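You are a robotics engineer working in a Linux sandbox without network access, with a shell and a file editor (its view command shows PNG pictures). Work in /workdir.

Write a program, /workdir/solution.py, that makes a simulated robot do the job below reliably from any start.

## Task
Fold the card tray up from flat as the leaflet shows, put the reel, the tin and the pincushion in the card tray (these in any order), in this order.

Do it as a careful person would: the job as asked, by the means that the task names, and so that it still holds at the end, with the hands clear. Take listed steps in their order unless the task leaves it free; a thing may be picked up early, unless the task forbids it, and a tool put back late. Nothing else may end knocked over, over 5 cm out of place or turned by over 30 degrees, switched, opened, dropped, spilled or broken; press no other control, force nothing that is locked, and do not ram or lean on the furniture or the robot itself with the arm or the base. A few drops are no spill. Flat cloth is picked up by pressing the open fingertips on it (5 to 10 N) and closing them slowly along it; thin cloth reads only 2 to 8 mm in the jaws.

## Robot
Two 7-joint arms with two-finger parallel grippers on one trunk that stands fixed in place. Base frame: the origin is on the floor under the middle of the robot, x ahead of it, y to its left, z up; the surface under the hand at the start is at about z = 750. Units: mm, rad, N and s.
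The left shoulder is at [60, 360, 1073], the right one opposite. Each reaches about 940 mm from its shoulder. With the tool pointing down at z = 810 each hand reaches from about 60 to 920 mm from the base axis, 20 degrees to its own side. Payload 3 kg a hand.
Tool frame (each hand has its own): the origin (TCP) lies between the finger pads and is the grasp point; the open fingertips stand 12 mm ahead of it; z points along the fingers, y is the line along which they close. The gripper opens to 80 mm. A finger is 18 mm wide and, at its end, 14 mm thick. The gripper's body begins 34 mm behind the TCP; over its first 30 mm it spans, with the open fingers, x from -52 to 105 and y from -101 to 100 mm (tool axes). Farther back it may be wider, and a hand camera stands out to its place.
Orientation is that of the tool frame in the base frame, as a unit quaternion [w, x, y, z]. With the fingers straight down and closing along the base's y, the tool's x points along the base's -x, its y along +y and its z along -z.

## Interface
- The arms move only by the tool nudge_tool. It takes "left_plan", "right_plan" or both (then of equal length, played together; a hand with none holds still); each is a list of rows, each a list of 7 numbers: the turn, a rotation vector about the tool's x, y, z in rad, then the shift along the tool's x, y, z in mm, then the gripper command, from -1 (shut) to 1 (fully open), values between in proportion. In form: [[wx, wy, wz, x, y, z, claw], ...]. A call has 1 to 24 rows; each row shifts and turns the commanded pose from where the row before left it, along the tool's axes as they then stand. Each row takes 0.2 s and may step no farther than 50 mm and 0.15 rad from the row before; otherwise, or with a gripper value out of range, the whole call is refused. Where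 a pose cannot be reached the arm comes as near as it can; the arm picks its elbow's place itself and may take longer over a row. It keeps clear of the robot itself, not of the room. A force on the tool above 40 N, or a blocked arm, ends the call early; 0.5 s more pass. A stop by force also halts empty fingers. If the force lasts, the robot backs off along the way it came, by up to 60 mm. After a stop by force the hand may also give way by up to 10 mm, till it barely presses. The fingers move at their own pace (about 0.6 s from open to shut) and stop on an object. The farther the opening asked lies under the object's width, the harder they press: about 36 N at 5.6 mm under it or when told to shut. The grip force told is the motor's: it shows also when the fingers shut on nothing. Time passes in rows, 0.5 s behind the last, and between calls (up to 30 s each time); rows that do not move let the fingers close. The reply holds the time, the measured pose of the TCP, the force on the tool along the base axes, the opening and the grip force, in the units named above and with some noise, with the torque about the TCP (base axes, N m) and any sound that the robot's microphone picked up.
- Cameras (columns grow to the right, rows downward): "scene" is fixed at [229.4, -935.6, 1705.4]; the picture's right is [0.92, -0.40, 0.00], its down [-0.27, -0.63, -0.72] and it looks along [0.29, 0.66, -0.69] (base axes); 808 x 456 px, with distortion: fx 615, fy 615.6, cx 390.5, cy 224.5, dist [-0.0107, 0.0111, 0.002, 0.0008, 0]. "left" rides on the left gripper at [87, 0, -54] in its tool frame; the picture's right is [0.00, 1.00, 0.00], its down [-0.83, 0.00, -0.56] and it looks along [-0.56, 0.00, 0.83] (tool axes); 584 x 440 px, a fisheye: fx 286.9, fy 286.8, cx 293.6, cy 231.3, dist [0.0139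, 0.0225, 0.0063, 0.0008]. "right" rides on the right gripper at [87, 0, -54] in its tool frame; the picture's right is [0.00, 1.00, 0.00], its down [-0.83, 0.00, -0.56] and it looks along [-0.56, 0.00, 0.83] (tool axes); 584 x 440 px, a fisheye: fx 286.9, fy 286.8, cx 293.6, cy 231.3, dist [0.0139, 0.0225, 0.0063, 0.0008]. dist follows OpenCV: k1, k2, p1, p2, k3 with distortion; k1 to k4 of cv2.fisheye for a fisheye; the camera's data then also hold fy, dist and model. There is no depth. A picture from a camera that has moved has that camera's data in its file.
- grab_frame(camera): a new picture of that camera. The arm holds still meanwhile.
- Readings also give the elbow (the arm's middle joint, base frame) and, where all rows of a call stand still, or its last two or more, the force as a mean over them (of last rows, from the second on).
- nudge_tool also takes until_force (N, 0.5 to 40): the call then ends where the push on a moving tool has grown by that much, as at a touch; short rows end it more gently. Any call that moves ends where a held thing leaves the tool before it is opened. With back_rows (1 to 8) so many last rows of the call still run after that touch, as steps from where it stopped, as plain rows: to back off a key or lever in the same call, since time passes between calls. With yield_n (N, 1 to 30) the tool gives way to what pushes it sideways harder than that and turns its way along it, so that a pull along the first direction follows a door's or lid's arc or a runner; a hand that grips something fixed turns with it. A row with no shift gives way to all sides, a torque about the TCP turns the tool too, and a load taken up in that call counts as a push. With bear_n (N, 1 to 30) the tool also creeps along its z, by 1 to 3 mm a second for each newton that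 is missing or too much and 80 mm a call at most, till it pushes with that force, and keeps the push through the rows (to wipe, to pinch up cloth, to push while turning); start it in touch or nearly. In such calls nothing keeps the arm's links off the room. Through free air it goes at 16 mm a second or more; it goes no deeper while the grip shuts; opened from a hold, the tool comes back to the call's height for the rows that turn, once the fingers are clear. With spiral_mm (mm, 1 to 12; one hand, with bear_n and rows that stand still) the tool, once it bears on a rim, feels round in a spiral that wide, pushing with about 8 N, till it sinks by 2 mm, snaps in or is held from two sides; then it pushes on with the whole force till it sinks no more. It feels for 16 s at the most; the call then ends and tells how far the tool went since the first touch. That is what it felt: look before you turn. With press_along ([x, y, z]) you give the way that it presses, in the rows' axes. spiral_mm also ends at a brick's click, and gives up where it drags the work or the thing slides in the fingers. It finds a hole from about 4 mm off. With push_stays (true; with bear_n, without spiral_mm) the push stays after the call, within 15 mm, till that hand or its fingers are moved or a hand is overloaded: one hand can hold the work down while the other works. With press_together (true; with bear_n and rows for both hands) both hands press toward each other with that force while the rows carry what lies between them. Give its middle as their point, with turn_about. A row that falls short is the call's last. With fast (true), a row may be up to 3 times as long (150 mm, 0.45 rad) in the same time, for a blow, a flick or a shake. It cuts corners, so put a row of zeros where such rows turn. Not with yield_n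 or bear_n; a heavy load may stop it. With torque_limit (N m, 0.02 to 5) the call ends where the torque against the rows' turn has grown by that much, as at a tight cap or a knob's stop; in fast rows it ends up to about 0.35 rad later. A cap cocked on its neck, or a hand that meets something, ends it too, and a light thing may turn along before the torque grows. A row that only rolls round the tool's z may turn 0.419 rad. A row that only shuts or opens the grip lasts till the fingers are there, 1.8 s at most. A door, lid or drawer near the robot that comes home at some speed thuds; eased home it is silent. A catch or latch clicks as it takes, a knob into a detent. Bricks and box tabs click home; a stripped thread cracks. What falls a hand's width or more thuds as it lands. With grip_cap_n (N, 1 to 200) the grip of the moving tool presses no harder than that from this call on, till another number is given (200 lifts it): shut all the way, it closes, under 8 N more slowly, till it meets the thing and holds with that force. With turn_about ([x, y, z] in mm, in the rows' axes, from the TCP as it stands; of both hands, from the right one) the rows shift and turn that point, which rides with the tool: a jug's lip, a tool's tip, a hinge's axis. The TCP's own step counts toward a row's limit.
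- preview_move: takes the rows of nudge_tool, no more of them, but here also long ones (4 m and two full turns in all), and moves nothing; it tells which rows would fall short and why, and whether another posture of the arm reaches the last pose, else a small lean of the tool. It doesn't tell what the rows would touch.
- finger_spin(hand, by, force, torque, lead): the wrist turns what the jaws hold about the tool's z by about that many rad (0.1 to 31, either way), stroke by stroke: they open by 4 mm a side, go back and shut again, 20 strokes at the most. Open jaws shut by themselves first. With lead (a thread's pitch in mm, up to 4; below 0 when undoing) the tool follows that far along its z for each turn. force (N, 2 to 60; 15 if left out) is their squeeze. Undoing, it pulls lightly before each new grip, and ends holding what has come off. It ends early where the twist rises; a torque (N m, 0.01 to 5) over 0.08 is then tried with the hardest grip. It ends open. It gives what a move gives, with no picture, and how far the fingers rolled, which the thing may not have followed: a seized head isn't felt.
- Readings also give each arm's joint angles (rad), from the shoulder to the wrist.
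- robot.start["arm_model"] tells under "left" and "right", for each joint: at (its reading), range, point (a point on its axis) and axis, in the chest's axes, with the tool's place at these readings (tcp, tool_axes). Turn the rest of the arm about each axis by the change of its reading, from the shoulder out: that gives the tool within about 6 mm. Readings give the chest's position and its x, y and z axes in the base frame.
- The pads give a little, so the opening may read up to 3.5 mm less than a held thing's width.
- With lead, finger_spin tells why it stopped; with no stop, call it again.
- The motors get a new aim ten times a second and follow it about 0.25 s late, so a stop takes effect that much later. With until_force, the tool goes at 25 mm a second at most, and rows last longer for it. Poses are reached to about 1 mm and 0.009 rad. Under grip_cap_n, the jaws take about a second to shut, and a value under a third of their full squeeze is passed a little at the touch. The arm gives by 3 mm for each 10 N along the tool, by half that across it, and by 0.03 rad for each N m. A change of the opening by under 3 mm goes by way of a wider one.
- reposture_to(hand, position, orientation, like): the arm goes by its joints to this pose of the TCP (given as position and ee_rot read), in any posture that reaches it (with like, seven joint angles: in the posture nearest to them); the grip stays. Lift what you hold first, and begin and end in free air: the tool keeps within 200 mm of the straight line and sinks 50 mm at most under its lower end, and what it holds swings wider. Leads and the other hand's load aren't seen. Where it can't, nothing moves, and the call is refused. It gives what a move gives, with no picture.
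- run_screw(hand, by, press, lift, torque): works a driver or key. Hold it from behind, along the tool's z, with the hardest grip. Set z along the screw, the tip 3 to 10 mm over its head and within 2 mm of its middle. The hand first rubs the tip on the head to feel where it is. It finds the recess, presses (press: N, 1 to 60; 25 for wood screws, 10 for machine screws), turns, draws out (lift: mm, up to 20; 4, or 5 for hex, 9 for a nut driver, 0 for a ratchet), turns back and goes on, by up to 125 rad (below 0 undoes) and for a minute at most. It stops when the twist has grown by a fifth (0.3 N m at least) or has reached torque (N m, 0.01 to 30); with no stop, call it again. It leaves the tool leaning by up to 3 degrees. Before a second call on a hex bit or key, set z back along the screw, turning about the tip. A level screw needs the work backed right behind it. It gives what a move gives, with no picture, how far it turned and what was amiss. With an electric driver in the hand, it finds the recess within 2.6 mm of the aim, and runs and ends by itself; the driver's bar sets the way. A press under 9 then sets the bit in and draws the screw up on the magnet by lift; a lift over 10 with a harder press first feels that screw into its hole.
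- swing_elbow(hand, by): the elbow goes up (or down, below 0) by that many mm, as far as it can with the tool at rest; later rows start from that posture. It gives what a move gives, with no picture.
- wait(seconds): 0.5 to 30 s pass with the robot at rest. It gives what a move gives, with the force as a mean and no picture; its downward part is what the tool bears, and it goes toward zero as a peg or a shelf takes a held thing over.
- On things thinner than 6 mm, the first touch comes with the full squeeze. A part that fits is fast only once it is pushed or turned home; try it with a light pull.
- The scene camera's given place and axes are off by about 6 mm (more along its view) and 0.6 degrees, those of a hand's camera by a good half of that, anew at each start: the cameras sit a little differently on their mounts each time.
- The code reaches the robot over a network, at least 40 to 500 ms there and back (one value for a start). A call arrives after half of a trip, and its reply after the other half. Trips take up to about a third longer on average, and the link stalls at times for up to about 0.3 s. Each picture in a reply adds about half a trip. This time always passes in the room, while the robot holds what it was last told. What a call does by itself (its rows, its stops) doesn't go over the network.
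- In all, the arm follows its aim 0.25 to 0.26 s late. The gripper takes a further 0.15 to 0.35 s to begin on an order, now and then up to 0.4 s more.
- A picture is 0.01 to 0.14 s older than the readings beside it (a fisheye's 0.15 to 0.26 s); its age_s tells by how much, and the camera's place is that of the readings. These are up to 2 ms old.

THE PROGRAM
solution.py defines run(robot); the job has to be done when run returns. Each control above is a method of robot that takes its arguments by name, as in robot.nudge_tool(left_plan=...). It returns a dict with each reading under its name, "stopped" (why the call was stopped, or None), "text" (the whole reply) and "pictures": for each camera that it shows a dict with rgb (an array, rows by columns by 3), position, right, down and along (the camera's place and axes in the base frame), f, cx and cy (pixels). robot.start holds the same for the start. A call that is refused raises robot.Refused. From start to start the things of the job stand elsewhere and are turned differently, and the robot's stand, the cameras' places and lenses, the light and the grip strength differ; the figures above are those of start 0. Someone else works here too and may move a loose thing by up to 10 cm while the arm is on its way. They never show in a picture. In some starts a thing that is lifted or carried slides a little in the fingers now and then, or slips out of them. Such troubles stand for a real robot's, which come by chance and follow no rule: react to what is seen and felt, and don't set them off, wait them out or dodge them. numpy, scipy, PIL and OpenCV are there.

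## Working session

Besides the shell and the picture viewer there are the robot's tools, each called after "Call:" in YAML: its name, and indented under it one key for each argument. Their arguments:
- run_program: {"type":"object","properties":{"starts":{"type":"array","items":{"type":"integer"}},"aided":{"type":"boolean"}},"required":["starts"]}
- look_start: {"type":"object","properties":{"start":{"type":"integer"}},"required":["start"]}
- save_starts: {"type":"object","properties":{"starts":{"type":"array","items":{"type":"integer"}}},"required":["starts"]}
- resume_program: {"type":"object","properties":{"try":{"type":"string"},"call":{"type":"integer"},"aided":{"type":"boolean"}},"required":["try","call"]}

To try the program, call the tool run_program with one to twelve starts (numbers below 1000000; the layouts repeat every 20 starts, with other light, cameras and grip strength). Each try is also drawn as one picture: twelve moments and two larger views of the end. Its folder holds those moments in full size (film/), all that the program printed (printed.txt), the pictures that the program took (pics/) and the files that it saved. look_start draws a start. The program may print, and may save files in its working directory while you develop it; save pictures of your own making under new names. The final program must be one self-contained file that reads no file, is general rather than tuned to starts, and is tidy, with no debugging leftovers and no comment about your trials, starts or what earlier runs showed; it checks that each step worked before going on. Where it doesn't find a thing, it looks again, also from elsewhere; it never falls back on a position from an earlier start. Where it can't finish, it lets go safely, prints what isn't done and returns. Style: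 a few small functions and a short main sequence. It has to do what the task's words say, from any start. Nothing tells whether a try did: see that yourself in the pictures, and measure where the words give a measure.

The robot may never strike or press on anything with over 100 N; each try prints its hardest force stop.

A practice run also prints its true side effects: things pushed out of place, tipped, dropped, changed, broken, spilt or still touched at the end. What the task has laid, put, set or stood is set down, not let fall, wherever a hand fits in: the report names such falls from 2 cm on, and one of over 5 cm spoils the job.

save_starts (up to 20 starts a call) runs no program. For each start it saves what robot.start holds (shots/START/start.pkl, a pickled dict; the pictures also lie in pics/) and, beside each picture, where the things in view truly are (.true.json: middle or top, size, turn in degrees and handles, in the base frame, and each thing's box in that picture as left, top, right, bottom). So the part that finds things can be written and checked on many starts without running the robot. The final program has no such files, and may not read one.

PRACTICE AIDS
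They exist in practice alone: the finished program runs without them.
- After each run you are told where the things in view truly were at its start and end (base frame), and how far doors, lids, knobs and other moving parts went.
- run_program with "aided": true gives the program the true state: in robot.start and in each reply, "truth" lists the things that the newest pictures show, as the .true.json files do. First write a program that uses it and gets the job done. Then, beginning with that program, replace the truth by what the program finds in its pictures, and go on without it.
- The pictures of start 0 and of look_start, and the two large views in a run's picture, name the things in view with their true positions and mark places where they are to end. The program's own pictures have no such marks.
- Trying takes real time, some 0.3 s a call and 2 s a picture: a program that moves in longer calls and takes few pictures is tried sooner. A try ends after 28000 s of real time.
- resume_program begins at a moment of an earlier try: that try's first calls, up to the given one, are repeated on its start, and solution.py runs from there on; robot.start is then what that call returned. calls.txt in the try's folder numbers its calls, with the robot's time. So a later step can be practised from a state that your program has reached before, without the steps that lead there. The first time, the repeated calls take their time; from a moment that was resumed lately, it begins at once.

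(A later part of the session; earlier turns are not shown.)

```bash
cd /workdir; ls; ls runs | tail -20; cat src/a_base.py; cat src/c_fold.py
```

```text
dev
pics
runs
shots
solution.py
src
src_043
start0
048_start19
049_start12
050_start1
050_start12
050_start13
050_start19
051_start12
052_start19
053_start12
054_start19
055_start19
056_start19
057_start19
058_start12
059_start12
060_start12
061_start12
061_start19
061_start2
061_start3
"""Fold the card tray from its flat blank, then put the reel, the tin and the pincushion in it.

Lengths are mm and angles degrees. Places on the tray are given as (u, v, z): u runs along it
to the robot's left, v across it towards the robot, and z up from the table.
"""
import contextlib
import itertools
import re

import cv2
import numpy as np
from scipy import ndimage
from scipy.optimize import minimize
from scipy.spatial.transform import Rotation

HANDS = ("left", "right")
SIDE = {"left": 1, "right": -1}
OTHER = {"left": "right", "right": "left"}
UP = np.array([0.0, 0.0, 1.0])
STAY = [(None, None, None)]  # a way point is (position, axes, opening); None keeps what is

TABLE = 750.0
TIP = 12.3         # from the TCP to the fingertips
FINGER = 13.5      # thickness of a fingertip
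NEAREST = 320      # from its shoulder that a hand can be, upright and at any height
VIEW = 200         # height of the TCP for a close look

CARD = 2.8         # thickness of the card
END = 108.0        # u of the end walls' hinges
EAR = 105.0        # u of the ears' hinges
EDGE = 66.5        # v of the long walls' hinges
WALL = 58.5        # height of a wall

# name: radius, height, height of the TCP in the grasp, u of its place in the tray
THINGS = {"reel": (17, 48, 34, 0), "tin": (25, 28, 26, -58), "pincushion": (24, 34, 23, 58)}


class Trouble(Exception):
    """A step has not gone as it should."""


def expect(condition, otherwise):
    if not condition:
        raise Trouble(otherwise)


# ---------------------------------------------------------------- geometry

def sin(angle):
    return np.sin(np.radians(angle))


def cos(angle):
    return np.cos(np.radians(angle))


def turn(axis, angle):
    return Rotation.from_rotvec(np.radians(angle) * axis).as_matrix()


def bearing(vector):
    return np.degrees(np.arctan2(vector[1], vector[0]))


def apart(a, b):
    return np.hypot(a[0] - b[0], a[1] - b[1])


def facing(heading, lean=0):
    """Tool axes with the fingers down and the camera towards heading; the top leans that way."""
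    out = np.array([cos(heading), sin(heading), 0.0])
    return turn(np.cross(UP, out), lean) @ np.column_stack([out, np.cross(out, UP), -UP])


def heading_of(hand, direction):
    """The bearing of a direction, within the full turn that the hand's wrist can make."""
    least = -45 * SIDE[hand]
    return (bearing(direction) - least) % 360 + least


def shoulder(hand):
    return np.array([60.0, 360.0 * SIDE[hand], TABLE])


def within_reach(hand, point, farthest=800):
    """The point, moved towards or away from the hand's shoulder till the upright hand can be over it."""
    away = (point - shoulder(hand)) * (1, 1, 0)
    return point + away * (np.clip(np.linalg.norm(away), NEAREST, farthest) / np.linalg.norm(away) - 1)


class Frame:
    """A place and a turn on the table, as those of the tray."""

    def __init__(self, centre, yaw=0.0):
        self.centre, self.yaw = np.array([centre[0], centre[1], TABLE]), yaw % 180
        self.axes = turn(UP, self.yaw)
        self.u, self.v = self.axes[:, 0], self.axes[:, 1]
        # Each hand works on the end at its own side and on the long wall that faces its side.
        self.near, self.far = ("right", "left") if self.yaw > 90 else ("left", "right")
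        self.wall = {self.near: 1, self.far: -1}

    def at(self, u, v, z):
        return self.centre + np.stack(np.broadcast_arrays(u, v, z), -1) @ self.axes.T

    def local(self, point):
        return (point - self.centre) @ self.axes

    def outside(self, point):
        """How far the point lies outside the tray's walls; below 0, inside them."""
        return max(abs(self.local(point))[:2] - (END - 4, EDGE))

    def along(self, hand, lean=0):
        """Tool axes with jaws that close along the tray."""
        return facing(self.yaw + 90 * self.wall[hand], lean)

    def across(self, hand, lean=0):
        """Tool axes with jaws that close across the tray."""
        return facing(self.yaw + 90 - 90 * SIDE[hand], lean)

    def route(self, goal):
        """Frames in small steps from this one to the goal."""
        count = int(max(apart(goal.centre, self.centre) / 20, abs(goal.yaw - self.yaw) / 5)) + 2
        return [Frame(self.centre + k * (goal.centre - self.centre), self.yaw + k * (goal.yaw - self.yaw))
                for k in np.linspace(0, 1, count)]


# ---------------------------------------------------------------- arms

class Arms:
    """Moves the hands to poses in the base frame, keeping track of what they were told."""

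    def __init__(self, robot):
        self.robot, self.reply = robot, robot.start
        self.aim = {h: (self.position(h), self.axes(h), min(self.width(h), 80.0)) for h in HANDS}
        self.unsure = set()   # hands whose aim is only an estimate, after a push
        self.holder = None    # the hand that keeps the tray down, and its force
        self.heard = ""

    def position(self, hand):
        return np.array(self.reply[hand + "_position"], float)

    def axes(self, hand):
        return Rotation.from_quat(np.roll(self.reply[hand + "_ee_rot"], -1)).as_matrix()

    def width(self, hand):
        return self.reply[hand + "_grip_width"]

    def force(self, hand):
        return np.array(self.reply[hand + "_contact_force"], float)

    def shifted(self, hand, shift, opening=None):
        return self.aim[hand][0] + shift, None, opening

    def settle(self, hand):
        self.aim[hand] = (self.position(hand), self.axes(hand), self.aim[hand][2])

    def split(self, paths, step):
        """One pose a row for each hand; the hands pass their way points together."""
        poses = {h: [self.aim[h]] for h in paths}
        for points in itertools.zip_longest(*paths.values(), fillvalue=STAY[0]):
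            legs = {}
            for hand, point in zip(paths, points):
                start = poses[hand][-1]
                goal = [old if new is None else new for old, new in zip(start, point)]
                legs[hand] = (start, goal[0] - start[0],
                              Rotation.from_matrix(start[1].T @ goal[1]).as_rotvec(), goal[2] - start[2])
            rows = int(max(max(np.linalg.norm(shift) / step, np.linalg.norm(spin) / 0.14)
                           for _, shift, spin, _ in legs.values()) - 1e-6) + 1
            for hand, (start, shift, spin, widen) in legs.items():
                notches = max(1, min(rows, int(abs(widen) / 3.2)))  # the jaws take no steps under 3 mm
                poses[hand] += [(start[0] + k * shift, start[1] @ Rotation.from_rotvec(k * spin).as_matrix(),
                                 start[2] + widen * round(k * notches) / notches)
                                for k in np.arange(1, rows + 1) / rows]
        return {h: p[1:] for h, p in poses.items()}

    def row(self, hand, pose):
        position, axes, _ = self.aim[hand]
        self.aim[hand] = pose
        spin = Rotation.from_matrix(axes.T @ pose[1]).as_rotvec()
        return [float(x) for x in (*spin, *(axes.T @ (pose[0] - position)), np.clip(pose[2] / 40 - 1, -1, 1))]

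    def track(self, hand, options):
        """Bring the hand's aim up to date after a call."""
        position, axes, opening = self.aim[hand]
        if "bear_n" in options:
            way = axes @ np.array(options.get("press_along", UP))
            if options.get("press_together"):
                way = self.position(OTHER[hand]) - self.position(hand)
            way = way / np.linalg.norm(way)
            give = 0.15 * (1 + abs(way @ axes[:, 2])) * self.force(hand)
            self.aim[hand] = (position + way * (way @ (self.position(hand) - give - position)), axes, opening)
            self.unsure.add(hand)
        elif np.linalg.norm(self.force(hand)) < 2.2:
            if hand in self.unsure:
                self.settle(hand)
                self.unsure.discard(hand)
            elif np.linalg.norm(self.position(hand) - position) > 2.8:
                self.aim[hand] = (self.position(hand), axes, opening)

    def send(self, poses, options):
        """Play up to 24 rows. Returns why they were stopped, or None."""
        for hand in HANDS:
            if hand not in poses and np.linalg.norm(self.force(hand)) > 2.2:
                self.settle(hand)
                self.unsure.add(hand)
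        plans = {h + "_plan": [self.row(h, pose) for pose in rows] for h, rows in poses.items()}
        try:
            self.reply = self.robot.nudge_tool(**plans, **options)
        except self.robot.Refused as why:
            for hand in poses:
                self.settle(hand)
            raise Trouble(f"a move was refused: {why}")
        self.heard += " ".join(re.findall(r"heard:.*", self.reply["text"]))
        short = [float(mm) for mm in re.findall(r"short by ([\d.]+) mm", self.reply["text"])]
        for hand in poses:
            if self.reply["stopped"] or short:
                self.settle(hand)
                self.unsure.add(hand)
            else:
                self.track(hand, options)
        expect(max(short, default=0) < 5, "a pose is out of reach")
        return self.reply["stopped"]

    def move(self, paths, step=35, resume=0, **options):
        """Take the hands through their way points; after a stop, go on up to `resume` times.

        Returns True where a touch (until_force) ended the move.
        """
        poses = self.split(paths, step)
        for first in range(0, len(next(iter(poses.values()))), 24):
            why = self.send({h: p[first:first + 24] for h, p in poses.items()}, options)
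            if why and "until_force" in options and re.search("as much as was asked|passed its limit", why):
                return True
            if why:
                expect(resume > 0, why)
                if self.holder and "force" in why:
                    self.keep_down(*self.holder)
                done = first + int((re.findall(r"row (\d+)", why) or [1])[0]) - 1
                return self.move({h: p[done:] for h, p in poses.items()}, step, resume - 1, **options)
        return False

    def go(self, hand, *points, **options):
        return self.move({hand: list(points)}, **options)

    def both(self, path, **options):
        return self.move({h: path(h) for h in HANDS}, **options)

    def lower(self, paths):
        """Go down where nothing should be in the way."""
        expect(not self.move(paths, step=5, until_force=8), "something is in the way of the fingers")

    def keep_down(self, hand, force):
        self.holder = None
        self.go(hand, *STAY * 4, resume=1, bear_n=force, push_stays=True)
        self.holder = (hand, force)

    def rise(self, hands=HANDS, height=140):
        def path(hand):
            position = self.aim[hand][0]
            clear, top = [position + UP * max(0, TABLE + z - position[2]) for z in (80, height)]
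            return [(clear, None, None), (within_reach(hand, top, 1000), None, None)]

        self.move({h: path(h) for h in hands}, resume=2)

    def travel(self, goals):
        """Rise, then go through the air to a pose for each hand, turning the way that the wrists allow."""
        def halfway(hand, position, axes, _):
            headings = [heading_of(hand, a[:, 0]) for a in (self.aim[hand][1], axes)]
            return within_reach(hand, (self.aim[hand][0] + position) / 2), facing(np.mean(headings)), None

        if min(self.aim[h][0][2] for h in goals) < TABLE + 125:
            self.rise(goals)
        self.move({h: [halfway(h, *goal), goal] for h, goal in goals.items()}, step=45)
        for hand in goals:
            self.raise_elbow(hand)

    def raise_elbow(self, hand):
        """Bring a twisted arm back into one upright plane, where it leaves room for the other."""
        joints, (position, axes, _) = self.reply[hand + "_joint angles"], self.aim[hand]
        if max(abs(joints[2]), abs(joints[4])) > 0.25:
            swing = -SIDE[hand] * np.radians(bearing(position - shoulder(hand)))
            roll = swing + SIDE[hand] * np.radians(heading_of(hand, axes[:, 0]) - 180)
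            tilt = (apart(position, shoulder(hand)) - 450) / 400
            like = [float(x) for x in (swing, tilt, 0, joints[3], 0, joints[5], roll)]
            orientation = np.roll(Rotation.from_matrix(axes).as_quat(), 1).tolist()
            with contextlib.suppress(self.robot.Refused):
                self.reply = self.robot.reposture_to(hand=hand, position=position.tolist(), orientation=orientation,
                                                     like=like)

    def let_go(self):
        """Open the hands, draw them back from what they push on and take them up; the holder goes last."""
        groups = [[OTHER[self.holder[0]]], [self.holder[0]]] if self.holder else [HANDS]
        self.holder = None
        for hands in groups:
            wider = {h: min(80, self.width(h) + 20) if self.width(h) > 1.5 else None for h in hands}
            self.move({h: [self.shifted(h, 0.25 * self.force(h)), (None, None, wider[h])] for h in hands},
                      resume=2, grip_cap_n=200)
            for _ in range(10):
                pushes = {h: self.force(h) * (1, 1, 0) for h in hands if apart(self.force(h), (0, 0)) > 2.5}
                if pushes:
                    self.move({h: [self.shifted(h, 10 * f / np.linalg.norm(f))] for h, f in pushes.items()}, resume=1)
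            self.rise(hands)

# ---------------------------------------------------------------- folding

def touch_table(arms, hand):
    """Feel for the table with the fingertips and stay just clear of it."""
    depth = arms.aim[hand][0][2] - (TABLE + TIP - 2.5)
    if arms.go(hand, arms.shifted(hand, -UP * depth), step=1, until_force=2):
        expect(arms.position(hand)[2] < TABLE + TIP + 2.2, "the fingers have come down on the card")
    else:  # the fingers are beyond the table's edge
        arms.go(hand, arms.shifted(hand, UP * (TABLE + TIP + 0.3 - arms.position(hand)[2])))


def span(arms, way):
    return abs((arms.position("left") - arms.position("right")) @ way)


def clamp(arms, pusher, way, force, width):
    """Push the card against the other hand, then raise the force between the two by stages."""
    for stage in np.linspace(0, force, int(np.ceil(force / 9)) + 1)[1:]:
        for _ in range(3):
            if stage < 10:
                along = [float(x) for x in way @ arms.aim[pusher][1]]
                arms.go(pusher, *STAY * 5, resume=2, bear_n=float(stage), press_along=along)
            else:
                arms.both(lambda h: STAY * 5, resume=2, bear_n=float(stage), press_together=True)
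            if -arms.force(pusher) @ way > 0.6 * stage:
                break
        expect(abs(span(arms, way) - width) < 8, "the card is not between the hands")


def slide_blank(scene, spot):
    """Take the blank between the two hands by the ends of its near ears and slide it to the spot."""
    arms, tray = scene.arms, clear_space(scene, spot)

    def beside_ear(frame, hand, u, z):
        return frame.at(SIDE[hand] * u, 90, z), frame.across(hand, -2), 0

    arms.travel({h: beside_ear(tray, h, 190, 140) for h in HANDS})
    arms.both(lambda h: [beside_ear(tray, h, 183, 65)])
    arms.lower({h: [beside_ear(tray, h, 183, 18)] for h in HANDS})
    for hand in HANDS:
        touch_table(arms, hand)
    clamp(arms, tray.near, -SIDE[tray.near] * tray.u, 8, 350)
    arms.both(lambda h: STAY * 2 + [arms.shifted(h, 6 * UP)] + STAY * 2, step=1.5, bear_n=9, press_together=True)
    arms.both(lambda h: STAY * 5, bear_n=15, press_together=True)
    tray = Frame(tray.at(np.mean([tray.local(arms.position(h))[0] for h in HANDS]), 0, 0), tray.yaw)
    grips = {h: tray.local(arms.aim[h][0]) for h in HANDS}
    scene.tray = spot
    arms.both(lambda h: [(f.at(*grips[h]), f.across(h, -2), None) for f in tray.route(spot)] + STAY * 2,
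              step=12, bear_n=15, press_together=True)
    arms.both(lambda h: [beside_ear(spot, h, 188, 20), beside_ear(spot, h, 192, 140)], step=20, resume=1)
    tray = scene.locate_tray()
    expect(apart(tray.centre, spot.centre) < 15 and abs(tray.yaw - spot.yaw) < 5, "the blank has not come along")


def at_wall(tray, hand, v, z, lean, u=0):
    """The pose that has the open fingertips' inner edge at v and z, outside the hand's long wall."""
    axes = tray.along(hand, lean)
    return tray.at(SIDE[hand] * u, tray.wall[hand] * v, z) - axes @ (-9, 0, TIP), axes, 80


def come_to_walls(arms, tray, v):
    arms.travel({h: at_wall(tray, h, 135, 125, 0, 90) for h in HANDS})
    arms.both(lambda h: [at_wall(tray, h, v[h], 70, 0)])


def crease_walls(scene, stages, least):
    """Squeeze the blank between its long edges and lift these, so that the long walls start to fold.

    Each stage is a force and the height that the edges are lifted to with it.
    """
    def inward(z):
        return WALL - np.sqrt(WALL ** 2 - z ** 2)

    arms, tray = scene.arms, clear_space(scene)
    flat, height = min(map(scene.wall_angle, HANDS)) < 3 or scene.flat, 0
    come_to_walls(arms, tray, dict.fromkeys(HANDS, 132))
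    arms.lower({h: [at_wall(tray, h, 131, 5 if flat else 2, -3 if flat else 0)] + STAY for h in HANDS})
    for hand in HANDS if flat else ():
        touch_table(arms, hand)
    clamp(arms, tray.far, tray.v, stages[0][0], 266)
    scene.flat = False
    for force, top in stages:
        arms.both(lambda h: [arms.shifted(h, UP * (z - height) - tray.wall[h] * tray.v * (inward(z) - inward(height)))
                             for z in range(height + 2, top + 1, 2)] + STAY, bear_n=force, press_together=True)
        height = top
    expect(abs(arms.force(tray.near) @ tray.v) > 5, "the long edges have slipped off the fingers")
    arms.both(lambda h: [arms.shifted(h, tray.wall[h] * tray.v * (8 + inward(height)) - UP * 0.55 * height),
                         at_wall(tray, h, 142, 20, 0)], step=8, resume=1)
    scene.locate_tray()
    expect(min(map(scene.wall_angle, HANDS)) >= least, "a long wall has sprung back flat")


def bend_wall(scene, hand):
    """Push the hand's long wall up and far past upright, so that it stays standing.

    The fingers follow the wall's arc, since its edge does not slide on them. The other hand waits
    low at the other side of the tray and keeps it in place.
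    """
    def on_wall(angle, clear=0):
        lean, below = np.interp(angle, (72, 120), (0, 25)), np.interp(angle, (50, 75, 135), (10, 13, 20))
        slope, bite = max(angle, 90 - lean), np.interp(angle - rest, (0, 25), (3.5, 0))
        v = EDGE + WALL * cos(angle) + CARD / 2 * sin(angle) - below * cos(slope)
        z = CARD / 2 * (1 - cos(angle)) + WALL * sin(angle) - below * sin(slope)
        return at_wall(tray, hand, v - bite + clear, max(z, 3), lean)

    arms, tray, other = scene.arms, clear_space(scene), OTHER[hand]
    rest, other_rest = min(scene.wall_angle(hand), 60), scene.wall_angle(other)
    edge_v = EDGE + WALL * cos(other_rest)
    stop = [(110, 24, 10), (82, 23, 20), (74, 22, 20), (66, 21, 20), (66, 15, 20)] if other_rest > 55 else \
           [(133, 4, 0), (edge_v + 6, 4, 0), (edge_v + 2, 4, 0), (edge_v - 2, 4, 0), (edge_v - 2, 4, 0)]
    stop = [at_wall(tray, other, *place) for place in stop]
    come_to_walls(arms, tray, {hand: 133, other: 110 if other_rest > 55 else 133})
    arms.lower({hand: [on_wall(rest, 15)], other: stop[:1]})
    arms.move({hand: [on_wall(rest, clear) for clear in (8, 4, 0)] + STAY, other: stop[1:4]}, step=10)
    arms.move({hand: [on_wall(a) for a in np.linspace(rest, 75, 8)[1:]] + STAY * 2, other: stop[3:4] * 2 + stop[4:]}, step=5)
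    for angles in ((85, 95, 105, 115, 125), (133,), (141,), (148,)):
        arms.move({hand: [on_wall(a) for a in angles] + STAY * 2, other: STAY}, step=5)
    arms.move({hand: [on_wall(a) for a in (125, 105, 85)] + [at_wall(tray, hand, 112, 35, 15)], other: stop[2::-1]},
              step=12, resume=1)
    arms.both(lambda h: [at_wall(tray, h, 135, 125, 0, 60)])
    scene.locate_tray()
    expect(scene.wall_angle(hand) > 65, "the long wall does not stand")


def hold_wall(scene, hand, ready):
    """Pinch the hand's long wall and keep the tray down by it; the other hand comes to `ready`."""
    arms, tray = scene.arms, scene.tray

    def astride(v, z):
        return tray.at(SIDE[hand] * 78, tray.wall[hand] * v, z), tray.across(hand), 60

    arms.travel({hand: astride(73, 130), OTHER[hand]: (within_reach(OTHER[hand], ready[0]), *ready[1:])})
    arms.go(hand, astride(73, 85))
    arms.lower({hand: [astride(72, 50), astride(67, 32)]})
    arms.go(hand, (None, None, 0))
    expect(1.5 < arms.width(hand) < 4.5, "the long wall is not in the jaws")
    arms.keep_down(hand, 14)


def fold_ears(scene, hand):
    """Sweep the two ears at the hand's end inwards, well past square, with the shut fingers."""
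    def finger(u, v, z):
        axes = tray.across(hand, 10)
        return tray.at(SIDE[hand] * u, v, z) - TIP * axes[:, 2], axes, 0

    def on_ear(wall, hinge, angle, z=30):
        clear = FINGER * abs(cos(angle)) + 9 * sin(angle) + 1.5
        return finger(EAR + 42 * cos(angle) + clear * sin(angle),
                      wall * (hinge - 42 * sin(angle) + clear * cos(angle)), z)

    arms, tray = scene.arms, clear_space(scene)
    hold_wall(scene, OTHER[hand], finger(160, 0, 125))
    for wall, hinge, outside in ((-tray.wall[hand], EDGE, 95), (tray.wall[hand], 72, 108)):
        arms.go(hand, finger(147, wall * outside, 80))
        arms.lower({hand: [finger(147, wall * outside, 30)]})
        arms.go(hand, *[on_ear(wall, hinge, a) for a in (*range(0, 160, 15), 162)], *STAY * 2, step=7, resume=1)
        arms.go(hand, *[on_ear(wall, hinge, a) for a in (130, 110, 90, 70, 55)], on_ear(wall, hinge, 55, 80),
                step=12, resume=1)
    arms.let_go()
    scene.locate_tray()
    expect(scene.ears_folded(hand), "an ear has not stayed folded")


def at_end(tray, hand, u, z, lean, opening):
    """The pose that has the middle between the fingertips at u and z; the top leans outward."""
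    axes = turn(np.cross(UP, SIDE[hand] * tray.u), lean) @ tray.along(hand)
    return tray.at(SIDE[hand] * u, 0, z) - TIP * axes[:, 2], axes, opening


def at_flap(tray, hand, u, z):
    """The pose that has the shut fingertips' inner edge at u and z."""
    return at_end(tray, hand, u + FINGER, z, 0, 0)


def around_flap(tray, hand, outer, inner):
    """The pose that has the pad of the outer fingertip at one (u, z) and that of the inner at another."""
    gap = np.subtract(outer, inner)
    return at_end(tray, hand, *np.add(outer, inner) / 2, -bearing(gap), np.hypot(*gap))


def on_inner_wall(angle, length):
    """(u, z) on the inner wall, this far from the fold, when it has come this far from upright."""
    return 104 - length * sin(angle) + CARD / 2 * cos(angle), 65 + length * cos(angle) + CARD / 2 * sin(angle)


def start_flap(arms, tray, hand):
    """Press on the flap's edge and swing it up, so that afterwards the fingers can get under it."""
    def outward(angle):
        return SIDE[hand] * tray.u * cos(angle) + UP * sin(angle)

    def press(path, force, angle):
        along = [float(x) for x in -outward(angle) @ arms.aim[hand][1]]
        arms.go(hand, *path, resume=2, bear_n=force, press_along=along)
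        return arms.force(hand) @ outward(angle)

    arms.go(hand, at_flap(tray, hand, 237, 55))
    arms.lower({hand: [at_flap(tray, hand, 237, 5)] + STAY})
    touch_table(arms, hand)
    if press([arms.shifted(hand, UP * 0.5)] + STAY * 6, 6, 0) < 3:
        press(STAY * 4, 6, 0)
    if abs(tray.local(arms.position(hand))[0]) - FINGER > 221:  # else the flap is up already
        for start, end in ((0, 20), (20, 40), (40, 60)):
            arc = [arms.shifted(hand, 63 * (outward(a) - outward(start))) for a in np.linspace(start, end, 8)[1:]]
            press(arc + STAY, 9, (start + end) / 2)
        arms.go(hand, at_flap(tray, hand, 222, 38), at_flap(tray, hand, 242, 22), step=8)


def raise_flap(arms, tray, hand):
    """Stand the flap up against the ears and get its fold between the fingers, from however it lies."""
    def under_flap(angle):
        radius = np.interp(angle, (2, 12, 45, 75, 111), (121, 111, 95, 92, 95))
        return at_flap(tray, hand, END + radius * cos(angle), radius * sin(angle))

    def straddle(*places):
        arms.go(hand, *[around_flap(tray, hand, *place) for place in places], *STAY * 4, step=7, resume=2)

    arms.go(hand, at_flap(tray, hand, 240, 4), under_flap(2), step=8, resume=1)
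    arms.go(hand, *[under_flap(a) for a in (7, *range(12, 112, 9))], *STAY * 2, step=8, resume=1)
    straddle(((165, 88), (88, 88)), ((157, 40), (88, 79)))
    straddle(((138, 45), (81, 78)), ((118, 50), on_inner_wall(70, 36)), ((111, 49), on_inner_wall(82, 35)))
    expect(np.linalg.norm(arms.reply.get(hand + "_mean force", arms.force(hand))) > 0.9, "the flap has not come up")


def draw_walls_in(arms, tray, hand):
    """Press on the two ears at the hand's end and draw them together, so that both long walls stand upright.

    The ears are also drawn past square: one that stuck out would block the flap at this end.
    """
    def over_ears(z):
        return tray.at(SIDE[hand] * 109, 0, z + TIP), tray.across(hand), 80

    arms.holder = None
    arms.go(hand, (None, None, 40))
    arms.rise([hand], 90)
    arms.go(hand, over_ears(78), over_ears(68), *STAY)
    arms.go(hand, *STAY * 5, resume=1, bear_n=7)
    expect(abs(arms.position(hand)[2] - TABLE - TIP - 61) < 6, "the ears are not felt")
    for opening in (70, 60, 48):
        arms.go(hand, arms.shifted(hand, -1.2 * UP - 3.5 * SIDE[hand] * tray.u, opening), *STAY * 2, resume=1)
        arms.keep_down(hand, 10)


def tuck_flap(arms, tray, hand):
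    """Pinch the inner wall down into the tray and press on the fold with the palm till the tabs click."""
    def pinch(force):
        arms.go(hand, (None, None, arms.width(hand) + 4), *STAY, resume=2)
        arms.go(hand, (None, None, 0), *STAY * 4, resume=2, grip_cap_n=force)

    arms.heard = ""
    for z, angle in ((44, 100), (38, 125), (34, 150)):
        arms.go(hand, around_flap(tray, hand, (110, z), on_inner_wall(angle, 33)), *STAY * 2, step=5, resume=3)
    arms.go(hand, at_end(tray, hand, 98, 19, 0, 26), *STAY * 2, step=4, resume=3)
    arms.go(hand, at_end(tray, hand, 104.5, 19, 0, 0), *STAY * 4, step=2, resume=3)
    expect(arms.width(hand) > 6, "the flap is not between the fingers")
    for _ in range(10):
        if arms.width(hand) < 13:  # else the tabs are still dragging over the floor
            pinch(6)               # lightly, so that the inner wall can slide down
            for force in (15, 30, 2, 30, 2):
                arms.go(hand, *STAY * 5, resume=2, bear_n=force)
                if force == 2 and arms.heard.count("click") >= 2:
                    return
        pinch(200)
    raise Trouble("the tabs have not clicked")


def close_end(scene, hand):
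    """Roll the flap at the hand's end over the ears and lock it in the floor."""
    arms, tray = scene.arms, clear_space(scene)
    hold_wall(scene, OTHER[hand], at_flap(tray, hand, 237, 125))
    start_flap(arms, tray, hand)
    raise_flap(arms, tray, hand)
    if not scene.closed:
        draw_walls_in(arms, tray, OTHER[hand])
    tuck_flap(arms, tray, hand)
    scene.closed.append(hand)
    arms.let_go()
```

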